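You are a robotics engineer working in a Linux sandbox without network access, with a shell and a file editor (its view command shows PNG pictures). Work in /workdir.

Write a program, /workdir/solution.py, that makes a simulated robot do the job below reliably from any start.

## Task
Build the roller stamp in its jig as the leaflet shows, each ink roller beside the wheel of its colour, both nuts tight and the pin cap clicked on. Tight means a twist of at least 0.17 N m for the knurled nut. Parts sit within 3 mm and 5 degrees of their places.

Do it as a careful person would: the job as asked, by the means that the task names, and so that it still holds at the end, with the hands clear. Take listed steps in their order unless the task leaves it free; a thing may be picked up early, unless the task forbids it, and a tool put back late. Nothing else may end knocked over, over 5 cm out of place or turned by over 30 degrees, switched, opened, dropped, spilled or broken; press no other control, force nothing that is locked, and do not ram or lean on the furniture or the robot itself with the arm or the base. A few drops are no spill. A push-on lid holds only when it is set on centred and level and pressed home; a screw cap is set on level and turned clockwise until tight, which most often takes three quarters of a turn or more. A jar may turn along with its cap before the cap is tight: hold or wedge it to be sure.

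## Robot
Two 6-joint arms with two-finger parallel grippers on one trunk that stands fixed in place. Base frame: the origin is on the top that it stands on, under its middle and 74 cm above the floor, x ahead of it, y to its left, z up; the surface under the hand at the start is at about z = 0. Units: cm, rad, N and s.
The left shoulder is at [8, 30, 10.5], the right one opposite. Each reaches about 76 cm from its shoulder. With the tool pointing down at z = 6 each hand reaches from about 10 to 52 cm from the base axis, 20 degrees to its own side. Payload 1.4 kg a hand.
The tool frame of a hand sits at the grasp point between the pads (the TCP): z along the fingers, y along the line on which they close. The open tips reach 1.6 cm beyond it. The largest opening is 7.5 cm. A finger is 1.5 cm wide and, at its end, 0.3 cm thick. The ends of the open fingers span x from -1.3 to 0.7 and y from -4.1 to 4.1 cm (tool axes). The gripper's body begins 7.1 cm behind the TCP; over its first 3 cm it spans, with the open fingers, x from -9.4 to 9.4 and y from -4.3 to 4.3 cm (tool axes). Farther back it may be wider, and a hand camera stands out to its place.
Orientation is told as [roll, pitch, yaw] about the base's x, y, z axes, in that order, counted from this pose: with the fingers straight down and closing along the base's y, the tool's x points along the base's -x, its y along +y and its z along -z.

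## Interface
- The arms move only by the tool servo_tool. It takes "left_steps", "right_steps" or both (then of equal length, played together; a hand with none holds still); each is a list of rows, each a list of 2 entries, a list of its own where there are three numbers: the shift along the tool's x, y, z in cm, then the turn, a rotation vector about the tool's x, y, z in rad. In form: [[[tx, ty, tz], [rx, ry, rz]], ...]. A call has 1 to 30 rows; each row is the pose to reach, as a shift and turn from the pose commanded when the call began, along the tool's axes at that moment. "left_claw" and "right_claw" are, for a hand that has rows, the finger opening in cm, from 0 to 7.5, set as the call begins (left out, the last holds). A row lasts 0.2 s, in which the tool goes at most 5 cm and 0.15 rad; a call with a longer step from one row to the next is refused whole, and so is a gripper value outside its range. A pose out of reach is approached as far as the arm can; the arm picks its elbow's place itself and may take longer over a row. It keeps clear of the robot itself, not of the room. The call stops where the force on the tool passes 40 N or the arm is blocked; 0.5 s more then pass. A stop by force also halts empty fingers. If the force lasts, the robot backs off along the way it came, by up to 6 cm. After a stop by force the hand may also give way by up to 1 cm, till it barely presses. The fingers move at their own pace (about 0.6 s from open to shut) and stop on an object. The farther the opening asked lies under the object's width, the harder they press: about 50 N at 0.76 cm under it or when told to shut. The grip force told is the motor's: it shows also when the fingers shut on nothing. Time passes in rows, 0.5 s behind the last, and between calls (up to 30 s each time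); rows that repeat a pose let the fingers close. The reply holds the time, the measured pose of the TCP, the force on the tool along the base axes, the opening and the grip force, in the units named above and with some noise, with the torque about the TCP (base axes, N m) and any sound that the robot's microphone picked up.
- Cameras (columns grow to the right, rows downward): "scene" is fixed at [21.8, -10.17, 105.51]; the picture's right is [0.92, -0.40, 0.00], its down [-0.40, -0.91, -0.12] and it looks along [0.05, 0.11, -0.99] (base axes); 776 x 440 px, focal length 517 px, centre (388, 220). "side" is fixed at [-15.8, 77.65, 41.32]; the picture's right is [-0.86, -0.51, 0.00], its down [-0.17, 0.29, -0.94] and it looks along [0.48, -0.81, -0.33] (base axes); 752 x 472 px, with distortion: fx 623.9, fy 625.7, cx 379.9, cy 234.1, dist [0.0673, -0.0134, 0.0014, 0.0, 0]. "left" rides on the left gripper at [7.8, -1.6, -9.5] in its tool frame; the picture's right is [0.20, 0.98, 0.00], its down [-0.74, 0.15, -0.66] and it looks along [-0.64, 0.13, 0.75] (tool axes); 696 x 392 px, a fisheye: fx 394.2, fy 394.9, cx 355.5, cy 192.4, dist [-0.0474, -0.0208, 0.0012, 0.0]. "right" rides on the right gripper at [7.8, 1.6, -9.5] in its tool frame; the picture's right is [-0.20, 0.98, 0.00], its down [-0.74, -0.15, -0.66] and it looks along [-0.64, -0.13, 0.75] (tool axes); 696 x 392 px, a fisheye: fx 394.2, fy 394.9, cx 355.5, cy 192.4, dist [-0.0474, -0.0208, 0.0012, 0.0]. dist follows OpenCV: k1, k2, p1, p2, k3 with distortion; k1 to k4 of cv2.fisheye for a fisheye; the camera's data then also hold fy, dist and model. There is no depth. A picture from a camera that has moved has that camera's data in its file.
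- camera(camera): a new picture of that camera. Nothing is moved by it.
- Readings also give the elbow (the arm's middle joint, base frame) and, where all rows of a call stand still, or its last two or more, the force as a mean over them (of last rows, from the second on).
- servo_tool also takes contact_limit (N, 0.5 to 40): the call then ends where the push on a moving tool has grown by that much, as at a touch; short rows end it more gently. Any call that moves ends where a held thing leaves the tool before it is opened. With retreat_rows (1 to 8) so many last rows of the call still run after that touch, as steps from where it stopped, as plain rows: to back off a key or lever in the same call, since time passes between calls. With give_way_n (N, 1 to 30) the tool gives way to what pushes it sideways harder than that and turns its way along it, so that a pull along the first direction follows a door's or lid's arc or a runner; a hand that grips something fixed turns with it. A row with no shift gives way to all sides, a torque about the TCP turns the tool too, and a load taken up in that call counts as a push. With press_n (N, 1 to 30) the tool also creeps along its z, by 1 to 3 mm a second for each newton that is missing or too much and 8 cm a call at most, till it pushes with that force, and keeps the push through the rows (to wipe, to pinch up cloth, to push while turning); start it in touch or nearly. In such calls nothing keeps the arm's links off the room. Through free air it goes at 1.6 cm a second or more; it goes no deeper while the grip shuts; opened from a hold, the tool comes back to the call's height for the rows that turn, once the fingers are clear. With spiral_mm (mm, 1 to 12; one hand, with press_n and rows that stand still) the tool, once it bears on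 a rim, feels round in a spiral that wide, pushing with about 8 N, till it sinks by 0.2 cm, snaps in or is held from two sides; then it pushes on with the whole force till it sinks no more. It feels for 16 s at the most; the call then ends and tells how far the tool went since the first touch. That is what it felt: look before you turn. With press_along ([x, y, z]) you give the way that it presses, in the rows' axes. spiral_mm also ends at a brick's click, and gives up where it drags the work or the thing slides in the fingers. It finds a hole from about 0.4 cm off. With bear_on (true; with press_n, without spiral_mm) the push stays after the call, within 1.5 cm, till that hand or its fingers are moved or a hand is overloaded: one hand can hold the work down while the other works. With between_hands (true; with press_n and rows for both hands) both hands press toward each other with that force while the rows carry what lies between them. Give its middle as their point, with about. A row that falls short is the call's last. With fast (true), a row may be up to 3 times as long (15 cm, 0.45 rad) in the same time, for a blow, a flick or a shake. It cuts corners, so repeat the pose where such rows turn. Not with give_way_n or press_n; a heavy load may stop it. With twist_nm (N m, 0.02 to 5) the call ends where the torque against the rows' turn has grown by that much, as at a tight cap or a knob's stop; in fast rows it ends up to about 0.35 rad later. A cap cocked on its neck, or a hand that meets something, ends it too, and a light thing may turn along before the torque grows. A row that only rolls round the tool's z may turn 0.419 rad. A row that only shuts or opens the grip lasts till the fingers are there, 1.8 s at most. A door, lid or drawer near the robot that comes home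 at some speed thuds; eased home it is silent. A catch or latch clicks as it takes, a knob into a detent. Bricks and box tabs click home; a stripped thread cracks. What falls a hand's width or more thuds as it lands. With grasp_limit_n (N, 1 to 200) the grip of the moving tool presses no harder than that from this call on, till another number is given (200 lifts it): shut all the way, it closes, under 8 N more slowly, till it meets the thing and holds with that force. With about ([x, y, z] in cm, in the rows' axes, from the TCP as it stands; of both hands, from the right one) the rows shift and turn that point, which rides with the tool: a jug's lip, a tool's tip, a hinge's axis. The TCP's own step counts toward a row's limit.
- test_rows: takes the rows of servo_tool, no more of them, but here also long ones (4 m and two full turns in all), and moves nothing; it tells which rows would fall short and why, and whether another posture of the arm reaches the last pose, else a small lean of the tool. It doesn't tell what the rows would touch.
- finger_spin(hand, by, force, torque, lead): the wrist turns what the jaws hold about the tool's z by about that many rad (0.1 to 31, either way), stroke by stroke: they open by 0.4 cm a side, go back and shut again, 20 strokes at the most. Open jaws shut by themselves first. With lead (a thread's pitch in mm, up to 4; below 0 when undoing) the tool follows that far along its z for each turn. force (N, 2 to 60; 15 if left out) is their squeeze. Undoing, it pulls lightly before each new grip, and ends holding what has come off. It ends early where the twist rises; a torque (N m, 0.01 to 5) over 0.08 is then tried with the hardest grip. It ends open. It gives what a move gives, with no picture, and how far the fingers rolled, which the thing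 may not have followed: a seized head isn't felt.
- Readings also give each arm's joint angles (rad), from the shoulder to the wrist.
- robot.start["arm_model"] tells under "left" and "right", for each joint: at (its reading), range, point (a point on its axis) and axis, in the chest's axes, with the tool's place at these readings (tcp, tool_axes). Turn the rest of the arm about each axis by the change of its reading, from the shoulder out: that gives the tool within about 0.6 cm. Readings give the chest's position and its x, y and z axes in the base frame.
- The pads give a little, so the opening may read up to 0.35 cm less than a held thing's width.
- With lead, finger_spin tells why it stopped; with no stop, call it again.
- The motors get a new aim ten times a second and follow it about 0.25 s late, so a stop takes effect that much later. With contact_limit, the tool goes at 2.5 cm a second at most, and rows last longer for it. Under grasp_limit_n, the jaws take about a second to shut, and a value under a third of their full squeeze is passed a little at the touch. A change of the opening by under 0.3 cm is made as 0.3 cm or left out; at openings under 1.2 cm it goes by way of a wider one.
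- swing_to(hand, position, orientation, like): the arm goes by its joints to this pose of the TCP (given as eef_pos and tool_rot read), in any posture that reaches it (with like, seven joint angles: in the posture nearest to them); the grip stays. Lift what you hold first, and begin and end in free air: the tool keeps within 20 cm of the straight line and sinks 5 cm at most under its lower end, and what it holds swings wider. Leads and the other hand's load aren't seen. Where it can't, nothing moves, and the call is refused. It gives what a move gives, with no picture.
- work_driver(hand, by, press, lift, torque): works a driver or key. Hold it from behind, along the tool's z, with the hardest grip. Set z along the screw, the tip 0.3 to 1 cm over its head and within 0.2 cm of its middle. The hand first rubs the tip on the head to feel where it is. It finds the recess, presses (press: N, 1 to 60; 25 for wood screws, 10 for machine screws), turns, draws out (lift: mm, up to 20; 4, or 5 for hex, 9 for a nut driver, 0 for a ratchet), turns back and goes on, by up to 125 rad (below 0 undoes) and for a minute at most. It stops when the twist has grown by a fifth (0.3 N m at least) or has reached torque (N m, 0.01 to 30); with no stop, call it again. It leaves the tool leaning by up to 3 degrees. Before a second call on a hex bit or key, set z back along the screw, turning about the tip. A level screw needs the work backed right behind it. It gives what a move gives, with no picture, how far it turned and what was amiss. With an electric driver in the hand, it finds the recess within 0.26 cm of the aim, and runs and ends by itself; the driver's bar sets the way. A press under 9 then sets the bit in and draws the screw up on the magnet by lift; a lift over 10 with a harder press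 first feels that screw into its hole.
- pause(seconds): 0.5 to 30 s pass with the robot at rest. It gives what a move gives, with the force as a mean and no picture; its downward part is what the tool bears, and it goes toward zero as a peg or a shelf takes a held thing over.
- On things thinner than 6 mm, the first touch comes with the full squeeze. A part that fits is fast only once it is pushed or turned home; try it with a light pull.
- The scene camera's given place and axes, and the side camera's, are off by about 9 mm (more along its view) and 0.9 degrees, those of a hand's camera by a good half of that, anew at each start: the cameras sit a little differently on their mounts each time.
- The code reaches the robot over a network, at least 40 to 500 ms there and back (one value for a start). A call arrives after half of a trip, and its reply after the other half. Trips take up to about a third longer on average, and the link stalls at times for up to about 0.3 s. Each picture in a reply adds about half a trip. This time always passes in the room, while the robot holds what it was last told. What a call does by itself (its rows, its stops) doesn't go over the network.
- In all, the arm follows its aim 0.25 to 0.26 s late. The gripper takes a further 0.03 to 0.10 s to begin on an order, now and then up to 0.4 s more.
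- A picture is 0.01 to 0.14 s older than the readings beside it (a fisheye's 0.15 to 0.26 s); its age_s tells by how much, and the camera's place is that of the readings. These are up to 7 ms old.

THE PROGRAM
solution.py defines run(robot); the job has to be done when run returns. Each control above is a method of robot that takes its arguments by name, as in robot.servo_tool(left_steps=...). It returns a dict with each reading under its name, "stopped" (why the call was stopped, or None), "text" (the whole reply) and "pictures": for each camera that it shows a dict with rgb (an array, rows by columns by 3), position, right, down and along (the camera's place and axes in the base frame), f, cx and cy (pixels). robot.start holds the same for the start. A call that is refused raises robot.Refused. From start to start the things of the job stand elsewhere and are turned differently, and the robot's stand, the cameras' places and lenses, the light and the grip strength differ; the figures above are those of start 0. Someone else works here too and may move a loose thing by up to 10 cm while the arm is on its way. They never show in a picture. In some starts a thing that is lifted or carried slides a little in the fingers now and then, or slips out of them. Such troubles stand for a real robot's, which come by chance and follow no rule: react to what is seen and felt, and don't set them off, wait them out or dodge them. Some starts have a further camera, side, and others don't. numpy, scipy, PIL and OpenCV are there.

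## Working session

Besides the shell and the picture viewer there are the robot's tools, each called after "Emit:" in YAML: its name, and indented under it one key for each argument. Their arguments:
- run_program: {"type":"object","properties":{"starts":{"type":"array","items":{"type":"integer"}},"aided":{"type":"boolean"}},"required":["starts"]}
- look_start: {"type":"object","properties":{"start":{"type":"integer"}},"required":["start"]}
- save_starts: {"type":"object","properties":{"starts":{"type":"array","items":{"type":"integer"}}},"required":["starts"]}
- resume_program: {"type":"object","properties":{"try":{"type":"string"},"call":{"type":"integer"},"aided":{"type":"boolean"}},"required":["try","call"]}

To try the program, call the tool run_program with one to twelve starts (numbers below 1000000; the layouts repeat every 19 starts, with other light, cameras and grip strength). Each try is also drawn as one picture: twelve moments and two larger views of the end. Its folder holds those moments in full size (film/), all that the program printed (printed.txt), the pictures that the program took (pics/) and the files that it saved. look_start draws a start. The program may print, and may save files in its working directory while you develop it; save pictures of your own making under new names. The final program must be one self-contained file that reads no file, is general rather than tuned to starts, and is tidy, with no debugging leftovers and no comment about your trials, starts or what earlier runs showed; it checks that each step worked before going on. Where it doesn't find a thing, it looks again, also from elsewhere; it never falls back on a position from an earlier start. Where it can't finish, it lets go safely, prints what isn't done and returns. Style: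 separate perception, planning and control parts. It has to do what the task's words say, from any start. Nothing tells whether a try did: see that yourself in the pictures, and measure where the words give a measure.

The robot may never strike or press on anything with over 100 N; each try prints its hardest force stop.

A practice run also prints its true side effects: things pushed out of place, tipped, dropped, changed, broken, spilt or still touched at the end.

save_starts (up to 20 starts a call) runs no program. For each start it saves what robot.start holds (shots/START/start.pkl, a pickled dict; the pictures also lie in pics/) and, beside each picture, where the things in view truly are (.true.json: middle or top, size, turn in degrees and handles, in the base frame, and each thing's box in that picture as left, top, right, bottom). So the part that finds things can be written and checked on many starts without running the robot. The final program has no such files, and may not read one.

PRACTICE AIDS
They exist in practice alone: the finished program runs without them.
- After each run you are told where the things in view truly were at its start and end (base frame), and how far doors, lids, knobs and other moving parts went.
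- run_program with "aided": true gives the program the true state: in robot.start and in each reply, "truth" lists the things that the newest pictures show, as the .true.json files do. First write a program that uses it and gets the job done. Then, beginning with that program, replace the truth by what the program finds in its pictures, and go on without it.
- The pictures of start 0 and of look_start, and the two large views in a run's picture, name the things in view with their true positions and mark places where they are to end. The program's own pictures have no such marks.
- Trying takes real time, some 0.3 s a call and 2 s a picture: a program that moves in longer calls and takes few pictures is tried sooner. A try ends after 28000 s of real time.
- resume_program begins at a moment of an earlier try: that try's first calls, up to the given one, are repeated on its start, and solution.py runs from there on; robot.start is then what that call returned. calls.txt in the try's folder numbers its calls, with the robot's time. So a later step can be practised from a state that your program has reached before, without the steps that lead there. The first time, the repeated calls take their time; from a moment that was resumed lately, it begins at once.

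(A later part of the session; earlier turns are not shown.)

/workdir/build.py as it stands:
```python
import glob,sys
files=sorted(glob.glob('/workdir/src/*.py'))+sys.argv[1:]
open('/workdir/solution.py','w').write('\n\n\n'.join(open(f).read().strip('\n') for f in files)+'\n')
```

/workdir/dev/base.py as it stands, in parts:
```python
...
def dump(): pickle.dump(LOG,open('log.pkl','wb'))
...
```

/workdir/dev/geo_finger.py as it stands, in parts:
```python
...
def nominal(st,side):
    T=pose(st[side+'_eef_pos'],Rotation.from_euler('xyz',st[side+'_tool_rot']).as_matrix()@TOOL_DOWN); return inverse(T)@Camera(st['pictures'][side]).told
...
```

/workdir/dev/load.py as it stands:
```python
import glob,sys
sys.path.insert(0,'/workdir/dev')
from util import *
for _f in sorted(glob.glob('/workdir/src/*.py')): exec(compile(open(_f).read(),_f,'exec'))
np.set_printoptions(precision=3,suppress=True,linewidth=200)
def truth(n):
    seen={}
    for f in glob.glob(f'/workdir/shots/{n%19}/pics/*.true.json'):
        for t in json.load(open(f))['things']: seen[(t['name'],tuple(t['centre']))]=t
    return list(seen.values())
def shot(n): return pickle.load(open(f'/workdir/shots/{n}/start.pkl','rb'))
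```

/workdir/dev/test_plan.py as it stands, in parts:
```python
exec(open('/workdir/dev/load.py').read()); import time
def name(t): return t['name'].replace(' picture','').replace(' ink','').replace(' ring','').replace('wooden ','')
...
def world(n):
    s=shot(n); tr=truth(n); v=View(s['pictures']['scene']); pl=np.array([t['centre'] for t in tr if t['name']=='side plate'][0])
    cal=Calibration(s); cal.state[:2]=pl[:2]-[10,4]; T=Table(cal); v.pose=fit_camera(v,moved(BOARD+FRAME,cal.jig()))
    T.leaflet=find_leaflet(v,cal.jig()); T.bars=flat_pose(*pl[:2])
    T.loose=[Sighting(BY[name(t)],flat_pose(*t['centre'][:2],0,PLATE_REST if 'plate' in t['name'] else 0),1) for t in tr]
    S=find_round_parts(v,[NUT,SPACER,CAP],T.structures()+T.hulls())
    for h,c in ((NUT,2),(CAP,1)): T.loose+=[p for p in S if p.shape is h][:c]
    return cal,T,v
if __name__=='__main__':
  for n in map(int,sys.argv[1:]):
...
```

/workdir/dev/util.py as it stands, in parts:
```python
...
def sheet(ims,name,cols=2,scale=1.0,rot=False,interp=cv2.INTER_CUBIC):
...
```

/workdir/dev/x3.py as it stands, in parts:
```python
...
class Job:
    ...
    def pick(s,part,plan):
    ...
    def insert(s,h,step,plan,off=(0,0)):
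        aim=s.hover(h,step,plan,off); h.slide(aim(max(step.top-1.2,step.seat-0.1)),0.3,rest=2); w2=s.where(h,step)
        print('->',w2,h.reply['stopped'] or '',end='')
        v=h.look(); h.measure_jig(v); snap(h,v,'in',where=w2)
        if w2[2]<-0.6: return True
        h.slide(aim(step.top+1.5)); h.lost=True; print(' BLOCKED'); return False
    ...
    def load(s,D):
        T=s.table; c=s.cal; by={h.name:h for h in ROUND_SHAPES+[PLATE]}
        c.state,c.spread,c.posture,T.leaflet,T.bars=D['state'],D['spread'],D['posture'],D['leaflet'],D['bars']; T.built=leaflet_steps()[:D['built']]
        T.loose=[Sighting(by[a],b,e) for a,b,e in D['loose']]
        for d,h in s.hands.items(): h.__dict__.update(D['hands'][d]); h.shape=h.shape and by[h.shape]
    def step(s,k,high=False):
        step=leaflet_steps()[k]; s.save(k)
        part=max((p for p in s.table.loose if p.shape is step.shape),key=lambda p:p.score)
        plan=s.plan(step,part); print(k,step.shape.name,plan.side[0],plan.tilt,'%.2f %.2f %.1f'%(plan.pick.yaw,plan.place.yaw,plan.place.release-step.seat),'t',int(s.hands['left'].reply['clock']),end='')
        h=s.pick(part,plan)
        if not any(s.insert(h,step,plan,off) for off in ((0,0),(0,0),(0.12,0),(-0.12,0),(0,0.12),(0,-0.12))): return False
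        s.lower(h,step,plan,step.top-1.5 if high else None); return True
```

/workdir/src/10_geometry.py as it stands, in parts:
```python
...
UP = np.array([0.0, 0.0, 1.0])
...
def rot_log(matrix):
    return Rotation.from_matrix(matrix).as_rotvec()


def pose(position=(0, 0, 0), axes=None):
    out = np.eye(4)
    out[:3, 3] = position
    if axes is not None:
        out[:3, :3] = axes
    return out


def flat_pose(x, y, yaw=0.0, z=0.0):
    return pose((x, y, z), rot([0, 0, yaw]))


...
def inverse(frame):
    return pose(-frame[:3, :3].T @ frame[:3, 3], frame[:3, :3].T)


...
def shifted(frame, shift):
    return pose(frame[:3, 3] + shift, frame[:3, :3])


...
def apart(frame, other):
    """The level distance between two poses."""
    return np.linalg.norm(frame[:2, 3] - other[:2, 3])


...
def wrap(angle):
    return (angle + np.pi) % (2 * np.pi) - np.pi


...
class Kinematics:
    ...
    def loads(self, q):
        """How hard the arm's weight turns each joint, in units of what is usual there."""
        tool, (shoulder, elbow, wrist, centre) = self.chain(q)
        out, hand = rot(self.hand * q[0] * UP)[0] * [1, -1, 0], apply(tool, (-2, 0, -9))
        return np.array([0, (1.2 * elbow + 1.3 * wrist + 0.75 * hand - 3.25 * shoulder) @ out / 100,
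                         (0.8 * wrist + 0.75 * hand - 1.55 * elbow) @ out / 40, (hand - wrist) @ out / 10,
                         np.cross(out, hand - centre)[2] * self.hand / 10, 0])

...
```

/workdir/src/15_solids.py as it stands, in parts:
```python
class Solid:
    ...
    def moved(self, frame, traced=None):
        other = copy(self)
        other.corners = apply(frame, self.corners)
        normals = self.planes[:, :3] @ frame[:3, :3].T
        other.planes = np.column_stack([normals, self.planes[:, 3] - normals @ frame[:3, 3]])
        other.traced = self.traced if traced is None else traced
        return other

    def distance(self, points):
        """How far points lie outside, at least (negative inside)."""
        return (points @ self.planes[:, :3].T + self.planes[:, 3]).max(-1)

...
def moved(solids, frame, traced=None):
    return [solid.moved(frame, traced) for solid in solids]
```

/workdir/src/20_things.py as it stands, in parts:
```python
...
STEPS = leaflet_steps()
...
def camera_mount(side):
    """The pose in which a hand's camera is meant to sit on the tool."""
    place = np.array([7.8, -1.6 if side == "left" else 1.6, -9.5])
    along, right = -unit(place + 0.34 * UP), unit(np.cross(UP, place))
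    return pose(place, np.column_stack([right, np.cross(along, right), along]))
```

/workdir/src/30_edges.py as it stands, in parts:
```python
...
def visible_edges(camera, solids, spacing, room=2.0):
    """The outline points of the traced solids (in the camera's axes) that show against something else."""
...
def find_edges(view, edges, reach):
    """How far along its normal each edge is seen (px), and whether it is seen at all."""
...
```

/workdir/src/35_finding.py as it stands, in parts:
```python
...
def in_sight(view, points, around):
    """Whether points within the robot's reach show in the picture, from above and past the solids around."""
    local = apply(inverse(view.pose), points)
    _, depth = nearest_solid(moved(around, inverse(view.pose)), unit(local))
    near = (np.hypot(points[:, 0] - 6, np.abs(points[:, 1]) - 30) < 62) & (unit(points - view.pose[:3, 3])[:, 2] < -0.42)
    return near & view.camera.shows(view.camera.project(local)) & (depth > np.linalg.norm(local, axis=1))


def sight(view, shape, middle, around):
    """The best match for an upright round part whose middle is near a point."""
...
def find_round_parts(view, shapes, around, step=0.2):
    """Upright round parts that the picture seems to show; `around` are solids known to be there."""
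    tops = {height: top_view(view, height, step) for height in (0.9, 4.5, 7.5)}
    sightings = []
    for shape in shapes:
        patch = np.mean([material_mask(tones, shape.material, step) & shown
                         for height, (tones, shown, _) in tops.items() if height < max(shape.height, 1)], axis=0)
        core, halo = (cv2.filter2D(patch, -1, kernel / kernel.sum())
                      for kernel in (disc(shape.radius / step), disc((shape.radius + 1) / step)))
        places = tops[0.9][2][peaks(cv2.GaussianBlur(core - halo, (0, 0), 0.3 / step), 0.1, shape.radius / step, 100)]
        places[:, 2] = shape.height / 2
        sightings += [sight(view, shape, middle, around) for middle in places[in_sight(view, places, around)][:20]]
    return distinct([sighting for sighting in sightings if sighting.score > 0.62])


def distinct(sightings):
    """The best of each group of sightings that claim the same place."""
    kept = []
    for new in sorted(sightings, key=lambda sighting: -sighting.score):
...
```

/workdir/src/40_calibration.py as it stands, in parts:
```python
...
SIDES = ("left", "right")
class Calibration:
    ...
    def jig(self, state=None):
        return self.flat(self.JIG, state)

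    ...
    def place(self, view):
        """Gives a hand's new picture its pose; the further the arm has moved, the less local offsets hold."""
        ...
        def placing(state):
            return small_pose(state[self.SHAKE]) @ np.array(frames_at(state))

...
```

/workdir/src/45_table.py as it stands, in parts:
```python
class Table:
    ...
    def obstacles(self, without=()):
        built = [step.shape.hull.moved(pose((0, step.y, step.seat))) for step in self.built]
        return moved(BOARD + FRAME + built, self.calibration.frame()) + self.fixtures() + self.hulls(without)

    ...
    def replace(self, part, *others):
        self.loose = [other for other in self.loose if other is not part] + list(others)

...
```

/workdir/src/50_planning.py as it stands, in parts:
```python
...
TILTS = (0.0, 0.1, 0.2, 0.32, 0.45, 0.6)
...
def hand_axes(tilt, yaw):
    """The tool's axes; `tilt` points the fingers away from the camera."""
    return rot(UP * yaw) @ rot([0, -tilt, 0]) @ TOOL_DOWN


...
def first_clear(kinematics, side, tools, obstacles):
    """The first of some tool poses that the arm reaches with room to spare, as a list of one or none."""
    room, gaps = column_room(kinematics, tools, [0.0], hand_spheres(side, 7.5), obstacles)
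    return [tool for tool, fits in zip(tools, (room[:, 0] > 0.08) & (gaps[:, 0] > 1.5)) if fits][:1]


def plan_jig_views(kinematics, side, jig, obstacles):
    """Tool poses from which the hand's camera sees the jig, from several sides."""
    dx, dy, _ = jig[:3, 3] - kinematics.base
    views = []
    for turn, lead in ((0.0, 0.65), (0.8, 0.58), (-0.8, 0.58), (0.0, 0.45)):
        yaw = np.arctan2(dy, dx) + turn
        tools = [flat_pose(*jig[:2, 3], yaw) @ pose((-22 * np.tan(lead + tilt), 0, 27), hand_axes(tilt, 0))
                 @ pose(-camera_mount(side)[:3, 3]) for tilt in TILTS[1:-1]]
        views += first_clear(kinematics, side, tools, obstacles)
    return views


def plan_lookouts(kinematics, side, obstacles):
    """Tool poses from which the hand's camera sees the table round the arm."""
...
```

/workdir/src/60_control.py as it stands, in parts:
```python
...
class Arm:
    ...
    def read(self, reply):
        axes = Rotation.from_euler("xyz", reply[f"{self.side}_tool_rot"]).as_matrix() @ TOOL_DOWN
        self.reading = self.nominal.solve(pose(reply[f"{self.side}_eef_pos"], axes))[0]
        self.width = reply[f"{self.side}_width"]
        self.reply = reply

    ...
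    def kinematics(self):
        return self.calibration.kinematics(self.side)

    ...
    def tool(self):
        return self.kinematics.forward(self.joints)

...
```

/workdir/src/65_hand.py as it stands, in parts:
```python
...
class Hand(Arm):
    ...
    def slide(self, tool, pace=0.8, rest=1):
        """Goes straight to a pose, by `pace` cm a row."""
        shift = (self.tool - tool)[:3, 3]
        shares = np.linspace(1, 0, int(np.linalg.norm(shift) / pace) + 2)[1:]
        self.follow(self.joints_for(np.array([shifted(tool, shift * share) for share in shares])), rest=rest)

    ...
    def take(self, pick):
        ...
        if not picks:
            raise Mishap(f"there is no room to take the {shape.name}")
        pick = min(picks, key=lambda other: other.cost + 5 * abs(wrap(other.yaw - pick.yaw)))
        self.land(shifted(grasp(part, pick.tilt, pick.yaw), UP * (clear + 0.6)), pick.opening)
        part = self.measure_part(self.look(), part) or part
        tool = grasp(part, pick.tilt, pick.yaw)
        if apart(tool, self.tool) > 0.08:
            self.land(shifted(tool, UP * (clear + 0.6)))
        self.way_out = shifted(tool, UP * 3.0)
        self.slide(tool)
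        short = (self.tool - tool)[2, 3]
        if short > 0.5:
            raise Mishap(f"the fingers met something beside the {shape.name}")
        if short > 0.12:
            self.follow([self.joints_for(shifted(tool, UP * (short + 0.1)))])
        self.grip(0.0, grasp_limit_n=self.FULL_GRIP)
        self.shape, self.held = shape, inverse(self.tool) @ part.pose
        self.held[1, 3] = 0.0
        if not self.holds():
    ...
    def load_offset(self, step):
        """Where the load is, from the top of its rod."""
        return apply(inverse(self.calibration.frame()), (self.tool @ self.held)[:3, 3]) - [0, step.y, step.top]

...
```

```bash
cd /workdir && python - <<'E'
p='/workdir/src/50_planning.py'; s=open(p).read()
a=s.index("    for turn, lead in ((0.0"); b=s.index("        views += first_clear(kinematics, side, tools, obstacles)\n    return views\n\n\ndef plan_lookouts")
s=s[:a]+'''    for turn, lead in ((0.0, 0.65), (0.8, 0.55), (-0.8, 0.55), (0.0, 0.45)):
        tools = [flat_pose(*jig[:2, 3], np.arctan2(dy, dx) + turn * share)
                 @ pose((-(height - 5) * np.tan(lead + tilt), 0, height), hand_axes(tilt, 0)) @ pose(-camera_mount(side)[:3, 3])
                 for share, height, tilt in product((1.0, 0.7, 0.4), (27, 24), TILTS[:-1])]
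'''+s[b:]
open(p,'w').write(s)
E
cat > /tmp/v.py <<'E'
exec(open('/workdir/dev/test_plan.py').read().split("if __name__")[0])
for n in (0,8,11,13,18):
    cal,T,v=world(n)
    for d in SIDES:
        print(n,d,[(*(t[:3,3]-cal.jig()[:3,3]).round().astype(int).tolist(),round(float(np.arccos(-t[2,2])),1)) for t in plan_jig_views(cal.kinematics(d),d,cal.jig(),T.obstacles())])
E
python /tmp/v.py
cat > dev/wrap.py <<'E'
import pickle, time, sys, traceback, base64
np.set_printoptions(precision=2,suppress=True,linewidth=200)
BY={st.shape.name:st.shape for st in STEPS}
RESUME=globals().get('RESUME'); VERBOSE=globals().get('VERBOSE',False)
class Logged:
    def __init__(s,robot): s._r=robot; s.Refused=robot.Refused; s.start=robot.start; s.log=[('start',{},s._slim(robot.start))]; s.clock=0
    def _slim(s,r):
        r=dict(r); r['pictures']={c:{k:v for k,v in p.items() if k!='rgb'} for c,p in (r.get('pictures') or {}).items()}; return r
    def __getattr__(s,name):
        def call(**a):
            try: r=getattr(s._r,name)(**a)
            except s.Refused as e: s.log.append((name,a,{'refused':str(e)})); raise
            s.log.append((name,a,s._slim(r))); s.clock=r.get('clock',s.clock)
            if r.get('heard'): say('heard',r['heard'])
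            if r.get('stopped'): say('STOP',r['stopped'])
            return r
        return call
NOTES=[]; LINES=[]
def note(tag,**k): NOTES.append(dict(tag=tag,call=len(ROBOT.log)-1,**k))
def say(*a):
    LINES.append('%4d %5.0f '%(len(ROBOT.log)-1,ROBOT.clock)+' '.join('%.2f'%x if isinstance(x,float) else str(x) for x in a))
    if VERBOSE: sys.stdout.write(LINES[-1]+'\n')
_print=print
def print(*a):
    say('!!',*a)
    if not VERBOSE: _print(len(ROBOT.log)-1,*[str(x)[:110] for x in a])
def freeze(x):
    if isinstance(x,Shape): return ('__shape',x.name)
    if isinstance(x,tuple) and hasattr(x,'_fields'): return ('__nt',type(x).__name__,[freeze(y) for y in x])
    if isinstance(x,list): return [freeze(y) for y in x]
    if isinstance(x,dict): return {k:freeze(v) for k,v in x.items() if k not in ('robot','table','calibration','nominal','hands','reply')}
    return x.copy() if isinstance(x,np.ndarray) else x
def thaw(x):
    if isinstance(x,tuple) and len(x) and isinstance(x[0],str) and x[0]=='__shape': return BY[x[1]]
    if isinstance(x,tuple) and len(x) and isinstance(x[0],str) and x[0]=='__nt': return globals()[x[1]](*[thaw(y) for y in x[2]])
    if isinstance(x,list): return [thaw(y) for y in x]
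    if isinstance(x,dict): return {k:thaw(v) for k,v in x.items()}
    return x.copy() if isinstance(x,np.ndarray) else x
def parts_of(job): return [job,job.table,job.calibration,*job.hands.values()]
def wrapper(owner,name):
    def deco(f):
        old=getattr(owner,name) if owner else globals()[name]
        def new(*a,**k): return f(old,*a,**k)
        setattr(owner,name,new) if owner else globals().__setitem__(name,new)
    return deco
@wrapper(Job,'__init__')
def _(old,s,robot):
    global JOB
    JOB=s; s.index=0
    if RESUME: robot.start=RESUME['start']
    old(s,robot)
    if RESUME:
        for o,d in zip(parts_of(s),RESUME['state']): o.__dict__.update(thaw(d))
@wrapper(Job,'tasks')
def _(old,s): return old(s)[s.index:globals().get('UNTIL')]
@wrapper(Job,'attempt')
def _(old,s,name,task):
    def noted():
        note('check',index=s.index,data=dict(start=ROBOT.start,state=[freeze(o.__dict__) for o in parts_of(s)])); say('==',s.index,name); task()
    r=old(s,name,noted); s.index+=1; return r
@wrapper(None,'fit_outline')
def _(old,view,bodies,placing,size,fixed=()):
    fit=old(view,bodies,placing,size,fixed); kind=sys._getframe(2).f_code.co_name
    if kind=='match': kind=sys._getframe(3).f_code.co_name
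    if kind!='find_plate':
        e=visible_edges(view.camera,[x for b,f in zip(bodies,placing(fit.x)) for x in moved(b,f)]+list(fixed),2.5); f,seen=find_edges(view,e,2.5) if len(e.points) else ([],[])
        note('fit',kind=kind,pixels=np.float16(e.pixels),found=np.float16(f),seen=np.array(seen),support=fit.support,count=fit.count,x=fit.x)
        say('   ',kind.split('_')[1],'%.2f/%d x2 %.0f'%(fit.support,fit.count,fit.x@fit.x),'LOW' if fit.support<0.65 else '')
    return fit
@wrapper(None,'presence')
def _(old,*a): r=old(*a); say('    presence',r and float(r)); return r
@wrapper(Table,'survey')
def _(old,s,view,solids):
    r=old(s,view,solids); note('survey',seen=freeze(r),pose=view.pose.copy())
    if not hasattr(view,'side') and len(s.built)>0:
        for p in r:
            if p.score>0.75 and all(apart(p.pose,q.pose)>1.5 for q in LAST): say('NEW',p.shape.name,p.pose[:2,3],p.score)
    if not hasattr(view,'side'): LAST[:]=s.loose
    else: say('    near',*['%s(%.1f,%.1f)%.0f'%(p.shape.name[:8],*p.pose[:2,3],100*p.score) for p in r[:5]])
    return r
LAST=[]
@wrapper(Hand,'take')
def _(old,s,pick):
    say('take',pick.part.shape.name,pick.side,'tilt',pick.tilt,'yaw',float(pick.yaw),pick.part.pose[:2,3],'score',float(pick.part.score),'cost',float(pick.cost)); return old(s,pick)
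@wrapper(Hand,'measure_load')
def _(old,s,view):
    h=s.held.copy(); old(s,view); d=s.held@inverse(h); say('    held shift',(s.held-h)[:3,3],'turn',rot_log(d[:3,:3]),'w',float(s.width))
@wrapper(Hand,'slide')
def _(old,s,tool,*a,**k):
    old(s,tool,*a,**k)
    if k.get('rest')!=0: say('    slide',sys._getframe(2).f_code.co_name,'err',(s.tool-tool)[:3,3],'z',float(s.tool[2,3]))
@wrapper(Hand,'hover')
def _(old,s,step,place,beside):
    old(s,step,place,beside); say('    hover',s.load_offset(step),'beside',beside,'release',float(place.release-step.seat))
@wrapper(Hand,'nudge')
def _(old,s,*a): r=old(s,*a); say('    nudge',float(r),'w',float(s.width)); return r
@wrapper(Hand,'set_down')
def _(old,s,way): say('set_down',way.part.pose[:2,3]); old(s,way)
_run=run
def run(robot):
    global ROBOT
    ROBOT=Logged(robot)
    try: _run(ROBOT)
    except Exception: print(traceback.format_exc()[-110:]); say(traceback.format_exc())
    finally:
        if not VERBOSE: pickle.dump((ROBOT.log,NOTES),open('log.pkl','wb')); open('lines.txt','w').write('\n'.join(LINES)+'\n')
E
cat > dev/runs.py <<'E'
import glob,pickle,cv2,numpy as np,sys,os
class Run:
    def __init__(s,name):
        s.dir=sorted(glob.glob(f'/workdir/runs/{name}*'),key=len)[0]; s.log,s.notes=pickle.load(open(s.dir+'/log.pkl','rb'))
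        files=[x for x in sorted(glob.glob(s.dir+'/pics/*.png'),key=lambda x:int(x.split('/')[-1].split('_')[0])) if '/000_' not in x]
        s.files=dict(zip([i for i,l in enumerate(s.log) if l[0]=='camera'],files))
    def rgb(s,call): return cv2.imread(s.files[call])[:,:,::-1].copy()
    def picture(s,call): p=dict(list(s.log[call][2]['pictures'].values())[0]); p['rgb']=s.rgb(call); return p
    def check(s,call): return [n for n in s.notes if n['tag']=='check' and n['call']<=call][-1]
    def drawn(s,call,scale=1,crop=None):
        im=cv2.resize(s.rgb(call),None,fx=scale,fy=scale,interpolation=cv2.INTER_CUBIC)
        for n in s.notes:
            if n['tag']=='fit' and n['call']==call:
                for p,a,se in zip(n['pixels'].astype(float),n['found'],n['seen']):
                    u=np.round((p+0.5)*scale-0.5).astype(int); im[u[1]:u[1]+1+(scale>2),u[0]:u[0]+1+(scale>2)]=(0,255,0) if se and abs(a)<0.9 else (255,160,0) if se else (255,0,0)
        if crop: x,y,h=crop; im=np.ascontiguousarray(im[int(max(y-h,0)*scale):int((y+h)*scale),int(max(x-h,0)*scale):int((x+h)*scale)])
        cv2.putText(im,str(call),(5,18),0,0.6,(255,0,255),2); return im
E
cat > dev/show.py <<'E'
"""show.py RUN:call,call,... [RUN:...] [-h half]"""
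import sys; sys.path.insert(0,'/workdir/dev')
from runs import *; from util import sheet
A=sys.argv[1:]; h=None
if '-h' in A: h=int(A[-1]); A=A[:-2]
ims=[]
for a in A:
    name,calls=a.split(':'); R=Run(name); cs=[]
    for c in calls.split(','):
        cs+=[k for k in R.files if int(c.split('-')[0])<=k<=int(c.split('-')[-1])]
    ims+=[R.drawn(c) if h is None else R.drawn(c,180/h,(350,160,h)) for c in cs]
sheet(ims,'/tmp/a.png',2 if h is None else 4)
E
cat > dev/replay.py <<'E'
"""replay.py RUN from_call to_call: runs the present code on the logged replies"""
import sys; sys.path.insert(0,'/workdir/dev')
from runs import *
def replay(name,first,last,hook=None):
    R=Run(name); c=R.check(first); G={'RESUME':c['data'],'VERBOSE':True}
    for f in sorted(glob.glob('/workdir/src/*.py'))+['/workdir/dev/wrap.py']: exec(compile(open(f).read(),f,'exec'),G)
    class End(BaseException): pass
    class Fake:
        class Refused(Exception): pass
        start=c['data']['start']; k=c['call']
        def __getattr__(s,name):
            def call(**a):
                k=s.k+1
                if name=='camera':
                    while k<len(R.log) and R.log[k][0]!='camera': k+=1
                elif k<len(R.log) and R.log[k][0]=='camera': return next(R.log[j][2] for j in range(s.k,-1,-1) if R.log[j][0]!='camera')
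                if k>last or k>=len(R.log): raise End
                s.k=k; r=dict(R.log[k][2]); G['ROBOT'].log[:]=[None]*k
                if name=='camera':
                    if a['camera']!=R.log[k][1]['camera']: print('diverged at',k); raise End
                    r['pictures']={a['camera']:R.picture(k)}
                return r
            return call
    if hook: hook(G)
    try: G['run'](Fake())
    except End: pass
    return G
if __name__=='__main__': replay(sys.argv[1],int(sys.argv[2]),int(sys.argv[3]))
E
cat > dev/mkresume.py <<'E'
import sys; sys.path.insert(0,'/workdir/dev')
from runs import *; import base64
R=Run(sys.argv[1]); n=R.check(int(sys.argv[2]))
open('/workdir/dev/resume_data.py','w').write('import pickle,base64\nRESUME=pickle.loads(base64.b64decode(%r))\n'%base64.b64encode(pickle.dumps(n['data'])).decode())
print(R.dir,'call',n['call'],'task',n['index'])
E
echo "UNTIL=3" > /tmp/until.py; python build.py /tmp/until.py dev/wrap.py && python -c "import solution"
```

```text
0 left [(-10, 12, 19, 0.2), (-6, 1, 15, 0.1), (2, 8, 16, 0.2), (-4, 6, 19, 0.2)]
0 right [(-9, -13, 19, 0.2), (3, -12, 17, 0.3), (-8, -2, 16, 0.2), (-6, -9, 20, 0.3)]
8 left [(-8, 14, 19, 0.2), (-5, 2, 15, 0.1), (3, 8, 16, 0.2), (-3, 7, 19, 0.2)]
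8 right [(-9, -13, 19, 0.2), (2, -6, 15, 0.1), (-4, -2, 14, 0.0), (-3, -7, 19, 0.2)]
11 left [(-5, 5, 14, 0.0), (-4, 1, 14, 0.0), (1, 4, 14, 0.0), (-5, 5, 19, 0.2)]
11 right [(-11, -19, 20, 0.3), (1, -18, 19, 0.4), (-10, -7, 17, 0.3), (-5, -10, 20, 0.3)]
13 left [(-6, 3, 14, 0.0), (-4, -1, 14, 0.0), (-1, 4, 14, 0.0), (-7, 3, 19, 0.2)]
13 right [(-9, -20, 20, 0.3), (-2, -23, 22, 0.4), (-15, -11, 19, 0.4), (-6, -15, 22, 0.4)]
18 left [(-7, 1, 14, 0.0), (-5, -4, 15, 0.1), (-5, 6, 16, 0.2), (-7, 1, 19, 0.2)]
18 right [(-12, -30, 22, 0.4)]
```

Emit:
run_program:
  starts: [0,18]

```text
start 0: the program ran to its end; ended at 215 s after 95 calls; force stops 0; side effects: none; picture: runs/015_start0/film.png
truly, at the start (base frame, cm): red picture wheel middle [20.2, 6.6, 0.6], turned -93.0 degrees; red ink roller middle [26.5, -9.9, 1.0], turned 63.0 degrees; yellow picture wheel middle [42.7, 22.1, 0.6], turned -14.0 degrees; spacer ring middle [15.7, -0.8, 0.4], turned -148.0 degrees; yellow ink roller middle [28.9, -21.0, 1.0], turned -112.0 degrees; green picture wheel middle [19.3, 23.1, 0.6], turned 49.0 degrees; spacer ring middle [46.8, 5.1, 0.4], turned -144.0 degrees; green ink roller middle [47.3, -14.5, 1.0], turned -88.0 degrees; blue picture wheel middle [38.2, 34.7, 0.6], turned -85.0 degrees; spacer ring middle [47.1, 15.7, 0.4], turned 2.0 degrees; blue ink roller middle [14.5, -10.5, 1.0], turned -142.0 degrees; purple picture wheel middle [33.2, 22.6, 0.6], turned -3.0 degrees; spacer ring middle [20.6, -15.1, 0.4], turned -47.0 degrees; purple ink roller middle [28.3, -15.9, 1.0], turned -97.0 degrees; wooden grip middle [54.2, -24.0, 4.8], turned -172.0 degrees; side plate middle [44.0, 7.0, 1.3], turned -90.0 degrees
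truly, at the end (base frame, cm): red picture wheel middle [33.9, 9.3, 2.6], turned -55.0 degrees; red ink roller middle [26.5, -9.9, 1.0], turned 63.0 degrees; yellow picture wheel middle [42.7, 22.1, 0.6], turned -14.0 degrees; spacer ring middle [33.9, 9.3, 3.5], turned -90.0 degrees; yellow ink roller middle [28.9, -21.0, 1.0], turned -112.0 degrees; green picture wheel middle [19.3, 23.1, 0.6], turned 49.0 degrees; spacer ring middle [46.8, 5.1, 0.4], turned -144.0 degrees; green ink roller middle [47.3, -14.5, 1.0], turned -88.0 degrees; blue picture wheel middle [38.2, 34.7, 0.6], turned -85.0 degrees; spacer ring middle [47.1, 15.7, 0.4], turned 2.0 degrees; blue ink roller middle [14.5, -10.5, 1.0], turned -142.0 degrees; purple picture wheel middle [33.2, 22.6, 0.6], turned -3.0 degrees; spacer ring middle [20.6, -15.1, 0.4], turned -47.0 degrees; purple ink roller middle [28.3, -15.9, 1.0], turned -97.0 degrees; wooden grip middle [54.2, -24.0, 4.8], turned -172.0 degrees; side plate middle [44.0, 7.0, 1.3], turned -90.0 degrees
95 The stamp is built.

start 18: the program ran to its end; ended at 184 s after 87 calls; force stops 0; side effects: none; picture: runs/015_start18/film.png
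truly, at the start (base frame, cm): red picture wheel middle [22.1, 34.7, 0.6], turned -126.0 degrees; red ink roller middle [34.7, 12.5, 1.0], turned 81.0 degrees; yellow picture wheel middle [36.5, 48.4, 0.6], turned 116.0 degrees; spacer ring middle [39.7, 65.3, 0.4], turned -16.0 degrees; yellow ink roller middle [30.7, 6.0, 1.0], turned -82.0 degrees; green picture wheel middle [24.1, 43.1, 0.6], turned 17.0 degrees; spacer ring middle [43.5, 23.1, 0.4], turned -162.0 degrees; green ink roller middle [45.2, 17.9, 1.0], turned 157.0 degrees; blue picture wheel middle [46.4, 65.4, 0.6], turned -123.0 degrees; spacer ring middle [18.6, 22.8, 0.4], turned -152.0 degrees; blue ink roller middle [14.4, 12.6, 1.0], turned -82.0 degrees; purple picture wheel middle [25.9, 51.3, 0.6], turned -115.0 degrees; spacer ring middle [13.4, 58.8, 0.4], turned -128.0 degrees; purple ink roller middle [24.6, 21.2, 1.0], turned 106.0 degrees; wooden grip middle [56.8, 5.9, 4.8], turned 115.0 degrees; side plate middle [44.0, 37.0, 1.3], turned -90.0 degrees
truly, at the end (base frame, cm): red picture wheel middle [33.9, 39.3, 2.6], turned -39.0 degrees; red ink roller middle [34.7, 12.5, 1.0], turned 81.0 degrees; yellow picture wheel middle [36.5, 48.4, 0.6], turned 116.0 degrees; spacer ring middle [39.7, 65.3, 0.4], turned -16.0 degrees; yellow ink roller middle [30.7, 6.0, 1.0], turned -82.0 degrees; green picture wheel middle [24.1, 43.1, 0.6], turned 17.0 degrees; spacer ring middle [43.5, 23.1, 0.4], turned -162.0 degrees; green ink roller middle [45.2, 17.9, 1.0], turned 157.0 degrees; blue picture wheel middle [46.4, 65.4, 0.6], turned -123.0 degrees; spacer ring middle [18.6, 22.8, 0.4], turned -152.0 degrees; blue ink roller middle [14.4, 12.6, 1.0], turned -82.0 degrees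; purple picture wheel middle [25.9, 51.3, 0.6], turned -115.0 degrees; spacer ring middle [33.9, 39.3, 3.5], turned 23.0 degrees; purple ink roller middle [24.6, 21.2, 1.0], turned 106.0 degrees; wooden grip middle [56.8, 5.9, 4.8], turned 115.0 degrees; side plate middle [44.0, 37.0, 1.3], turned -90.0 degrees
87 The stamp is built.
```

```bash
cd /workdir && cat runs/015_start0/lines.txt | cut -c1-170; head -30 runs/015_start18/lines.txt | cut -c1-170
```

```text
   0     0 == 0 finding the jig
   8    27     mount 0.90/316 x2 1 
   8    27     jig 0.85/669 x2 7 
  11    32     mount 0.94/318 x2 0 
  11    32     jig 0.76/945 x2 5 
  11    32     jig 0.76/937 x2 0 
  11    32     jig 0.68/942 x2 0 
  14    41     mount 0.92/318 x2 0 
  14    41     jig 0.91/585 x2 2 
  17    47     mount 0.78/318 x2 0 
  17    47     jig 0.84/644 x2 0 
  22    61     mount 0.90/339 x2 3 
  22    61     jig 0.76/598 x2 16 
  25    67     mount 0.95/338 x2 0 
  25    67     jig 0.93/575 x2 6 
  28    76     mount 0.87/339 x2 0 
  28    76     jig 0.74/904 x2 1 
  31    81     mount 0.83/340 x2 0 
  31    81     jig 0.78/618 x2 0 
  31    81     camera 0.96/277 x2 2 
  33    88 == 1 mounting the red wheel
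  34    88 take red wheel left tilt 0.00 yaw 0.70 [19.75  6.28] score 0.98 cost 2.00
  38   106     near red whee(19.7,6.3)93 nut(29.4,4.4)71 nut(41.5,-5.0)70 purple w(33.0,22.4)66 nut(29.5,10.4)66
  38   106     part 0.93/150 x2 0 
  41   110     part 0.90/167 x2 0 
  44   116     slide take err [-0.22  0.03 -0.03] z 1.70
  46   119     slide take err [ 0.21 -0.2   0.23] z 4.96
  47   119     load 0.83/184 x2 1 
  47   119     held shift [ 0.06 -0.01 -0.02] turn [-0.   -0.02 -0.  ] w 4.66
  50   125     load 0.85/184 x2 0 
  50   125     held shift [ 0.    0.01 -0.  ] turn [-0.  0. -0.] w 4.66
  50   125     jig 0.89/331 x2 1 
  56   134     hover [ 0.1  -0.02  0.4 ] beside (0, 0, 0) release 3.45
  57   136     slide thread err [-0.    0.02 -0.01] z 12.75
  58   139     slide mount err [-0.07 -0.11 -0.14] z 6.98
  60   142     slide mount err [ 0.33 -0.37  0.28] z 8.75
  61   142     jig 0.88/595 x2 3 
  62   144     presence 0.61
  62   144 == 2 mounting the spacer
  65   151 take spacer left tilt 0.00 yaw 0.35 [15.18 -1.05] score 0.92 cost 12.90
  68   167     near red roll(25.6,-10.2)94 spacer(19.8,-15.4)92 purple r(27.5,-16.3)92 spacer(15.0,-1.0)88 green wh(18.9,22.8)85
  68   167     part 1.00/61 x2 0 
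  71   172     part 1.00/69 x2 0 
  72   174     slide take err [-0.16  0.22  0.09] z 1.72
  74   177     slide take err [ 0.16 -0.25  0.33] z 4.96
  75   177     load 0.93/56 x2 0 
  75   177     held shift [0.06 0.01 0.02] turn [-0.  0. -0.] w 1.94
  78   183     load 0.94/36 x2 0 
  78   183     held shift [ 0.    0.   -0.01] turn [-0.  0.  0.] w 1.94
  78   183     jig 0.96/93 x2 0 
  84   192     hover [0.03 0.09 0.45] beside (0, 0, 0) release 7.19
  85   194     slide thread err [-0.02 -0.02  0.03] z 12.84
  86   196     slide mount err [-0.03 -0.08 -0.22] z 11.89
  88   198     slide mount err [ 0.18 -0.13 -0.03] z 13.24
  89   198     jig 0.96/140 x2 2 
  90   200     presence None
  93   208     jig 0.89/423 x2 1 
  93   208     presence 0.35
  95   215 !! The stamp is built.
   0     0 == 0 finding the jig
   8    24     mount 0.97/315 x2 3 
   8    24     jig 0.80/826 x2 6 
  11    29     mount 0.94/315 x2 0 
  11    29     jig 0.82/773 x2 4 
  11    29     jig 0.83/776 x2 0 
  11    29     jig 0.68/794 x2 0 
  14    37     mount 0.77/315 x2 0 
  14    37     jig 0.85/742 x2 2 
  17    43     mount 0.86/315 x2 0 
  17    43     jig 0.78/758 x2 1 
  22    55     mount 0.80/310 x2 2 
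  22    55     jig 0.86/422 x2 7 
  22    55     camera 0.95/219 x2 2 
  24    63 == 1 mounting the red wheel
  25    63 take red wheel left tilt 0.00 yaw 0.70 [21.83 34.46] score 0.86 cost 1.69
  28    74     near spacer(12.9,58.7)94 green wh(23.8,43.0)88 red whee(21.8,34.4)86 nut(47.9,23.5)84 spacer(43.1,23.2)83
  28    74     part 0.92/147 x2 0 
  31    78     part 0.84/162 x2 0 
  34    82     slide take err [-0.07  0.07  0.01] z 1.74
  36    86     slide take err [0.29 0.11 0.1 ] z 4.83
  37    86     load 0.68/182 x2 1 
  37    86     held shift [ 0.   -0.01 -0.04] turn [-0.   -0.03 -0.  ] w 4.64
  41    96     load 0.82/182 x2 0 
  41    96     held shift [0.   0.01 0.03] turn [-0.    0.01  0.  ] w 4.64
  41    96     jig 0.77/411 x2 2 
  45   102     hover [ 0.01 -0.02  0.41] beside (0, 0, 0) release 3.45
  46   104     slide thread err [ 0.05  0.01 -0.1 ] z 12.68
  47   107     slide mount err [-0.01 -0.04 -0.17] z 6.96
  49   109     slide mount err [0.29 0.17 0.16] z 8.58
```

```bash
cd /workdir && python - <<'E'
import sys; sys.path.insert(0,'dev')
from runs import *
R=Run('015_start0')
for n in R.notes:
    if n['tag']=='survey': print(n['call'],[(p[2][0][1][:8],*p[2][1][:2,3].round(1).tolist(),round(p[2][2],2)) for p in n['seen'] if p[2][2]<0.8 or 'grip' in p[2][0][1]])
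E
python dev/show.py 015_start0:38,64-65,78,89,93,11
cat > /tmp/fr.py <<'E'
import sys; sys.path.insert(0,'/workdir/dev')
from replay import *
for name in sys.argv[1:]:
    D=[]
    def hook(G):
        G['say']=lambda *a:None
        @G['wrapper'](G['Arm'],'follow')
        def _(old,s,path,width=None,rest=1):
            r0=s.reading.copy(); old(s,path,width,rest)
            D.append((s.side,rest,s.way.copy(),s.command-s.reading,s.reading-r0,s.nominal.loads(s.reading)[1]))
    replay(name,0,1000,hook)
    for side in ('left','right'):
        for j in range(6):
            out=''
            for w in (1,-1):
                a=np.array([d[3][j] for d in D if d[0]==side and d[1]>0 and d[2][j]==w and abs(d[4][j])>0.008])*1000
                out+='  %+d: n%2d %6.1f +-%4.1f'%(w,len(a),np.median(a),a.std()) if len(a) else ''
            print(name,side,j,out)
E
python /tmp/fr.py 015_start0 015_start18
```

```text
5 [('grip', 56.3, -24.4, 0.87), ('green ro', 49.4, -14.7, 0.78), ('blue rol', 16.0, -10.6, 0.78), ('purple r', 30.0, -16.1, 0.77), ('red roll', 31.3, -39.5, 0.69), ('green ro', 63.5, 31.8, 0.65)]
33 [('grip', 53.6, -24.6, 0.87), ('green ro', 46.7, -15.1, 0.77), ('blue rol', 13.9, -10.8, 0.77), ('purple r', 27.6, -16.3, 0.77), ('red roll', 28.8, -39.6, 0.68), ('green ro', 60.8, 30.5, 0.63)]
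34 [('grip', 53.6, -24.6, 0.87), ('green ro', 46.7, -15.1, 0.77), ('blue rol', 13.9, -10.8, 0.77), ('purple r', 27.6, -16.3, 0.77), ('red roll', 28.8, -39.6, 0.68), ('pin cap', 2.9, 23.5, 0.67), ('green ro', 60.8, 30.5, 0.63)]
38 [('nut', 29.4, 4.4, 0.71), ('nut', 41.5, -5.0, 0.7), ('purple w', 33.0, 22.4, 0.66), ('nut', 29.5, 10.4, 0.66), ('spacer', 3.8, 20.5, 0.63)]
65 [('grip', 53.6, -24.6, 0.87), ('purple r', 27.6, -16.3, 0.77), ('green ro', 46.7, -15.1, 0.77), ('blue rol', 13.9, -10.8, 0.77), ('grip', 34.5, 7.8, 0.74), ('grip', 32.1, 8.0, 0.72), ('red roll', 28.8, -39.6, 0.68), ('pin cap', 2.9, 24.0, 0.67), ('green ro', 60.8, 30.5, 0.63)]
68 [('pin cap', 8.2, 20.5, 0.68), ('nut', 29.0, -4.7, 0.68), ('spacer', 5.8, 20.6, 0.68), ('nut', 29.2, 9.8, 0.68), ('nut', 29.2, 3.7, 0.64), ('nut', 29.2, 7.2, 0.63)]
015_start0 left 0   +1: n16    7.4 +- 2.7  -1: n 3   -6.5 +- 2.4
015_start0 left 1   +1: n 8   17.3 +- 3.0  -1: n17  -27.5 +- 7.1
015_start0 left 2   +1: n25   17.1 +- 4.5  -1: n 4  -20.1 +- 4.8
015_start0 left 3   +1: n 4   27.9 +- 1.6  -1: n25  -22.3 +- 4.9
015_start0 left 4   +1: n19   17.3 +- 4.9  -1: n 1  -12.3 +- 0.0
015_start0 left 5   +1: n15   17.3 +- 3.9  -1: n 4  -12.6 +- 2.2
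015_start0 right 0   +1: n 4    7.3 +- 2.3  -1: n 1  -22.8 +- 0.0
015_start0 right 1   -1: n 5  -26.8 +- 9.5
015_start0 right 2   +1: n 5   15.0 +- 9.2
015_start0 right 3   -1: n 5  -20.6 +- 9.2
015_start0 right 4   +1: n 3   19.1 +- 6.1
015_start0 right 5   +1: n 3   12.7 +- 4.6  -1: n 1    2.0 +- 0.0
015_start18 left 0   +1: n19    6.6 +- 3.4  -1: n 1   -3.9 +- 0.0
015_start18 left 1   +1: n10   14.0 +- 4.2  -1: n16  -22.2 +- 5.6
015_start18 left 2   +1: n25   17.2 +- 3.1  -1: n 4  -16.1 +- 2.9
015_start18 left 3   +1: n 4   27.4 +- 2.8  -1: n25  -22.0 +- 4.3
015_start18 left 4   +1: n15   17.2 +- 3.6  -1: n 1   -8.8 +- 0.0
015_start18 left 5   +1: n21   16.1 +- 4.3  -1: n 3   -3.3 +- 4.2
015_start18 right 0   +1: n 1    9.2 +- 0.0  -1: n 1   -1.4 +- 0.0
015_start18 right 1   -1: n 2   -9.1 +-15.6
015_start18 right 2   +1: n 2   14.4 +- 3.5
015_start18 right 3   -1: n 2  -22.9 +- 2.3
015_start18 right 4   +1: n 2    4.4 +-18.4
015_start18 right 5   +1: n 1   14.5 +- 0.0  -1: n 1   -6.5 +- 0.0
```

View /tmp/a.png

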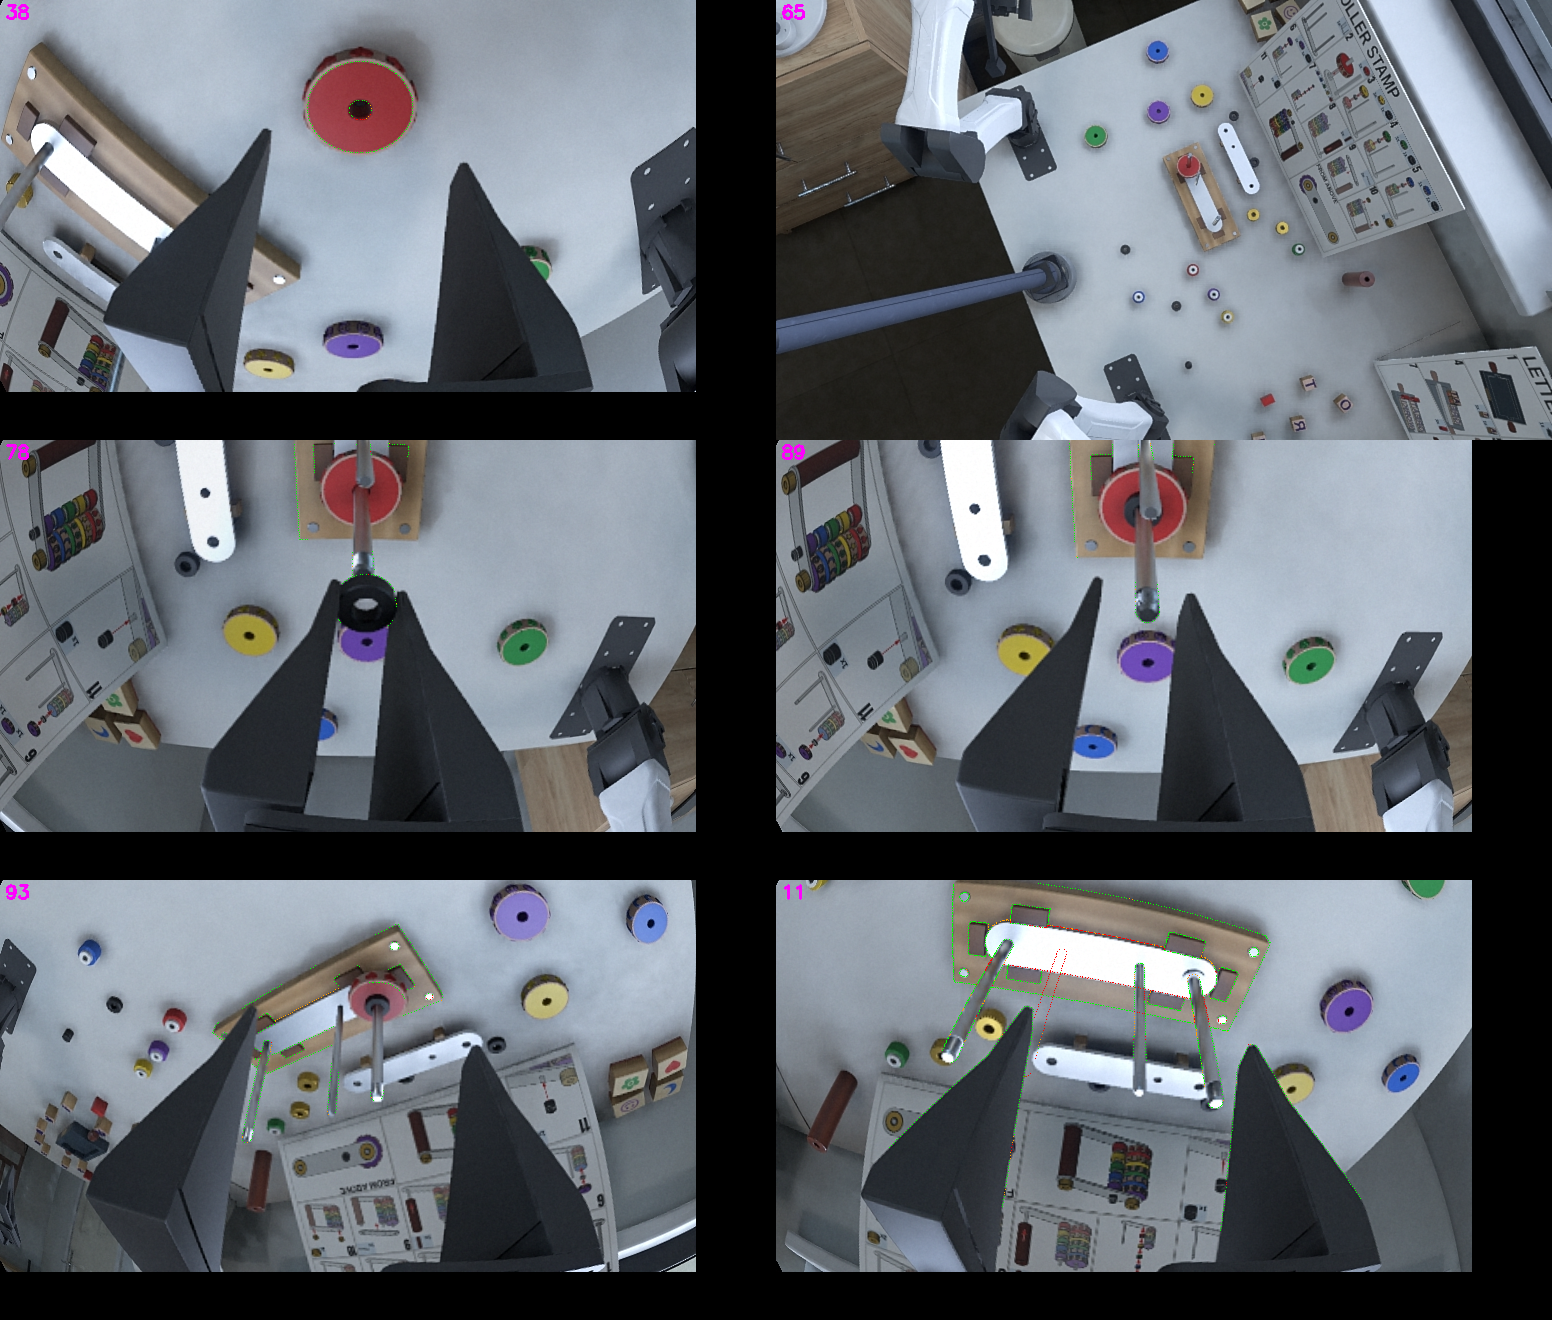

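```bash
cd /workdir && python - <<'E'
p='src/35_finding.py'; s=open(p).read()
s=s.replace('''        sightings += [sight(view, shape, middle, around) for middle in places[in_sight(view, places, around)][:20]]
    return distinct([sighting for sighting in sightings if sighting.score > 0.62])
''','''        sightings += [sight(view, shape, middle, around) for middle in places[in_sight(view, places, around)][:20]]
    return distinct([part for part in sightings if part.score > 0.62 and stands_free(part, around)])


def stands_free(part, around):
    return all(solid.distance(part.pose[:3, 3] + UP * 0.3) > max(part.shape.radius - 0.6, 0.5) for solid in around)
''')
open(p,'w').write(s)
p='src/65_hand.py'; s=open(p).read()
s=s.replace("        self.way_out = shifted(tool, UP * 3.0)\n        self.slide(tool)\n","        self.way_out = shifted(tool, UP * 3.0)\n        self.slide(tool, 0.5, rest=2)\n")
open(p,'w').write(s)
E
python build.py dev/wrap.py && python -c "import solution"
```

```text
(no output)
```

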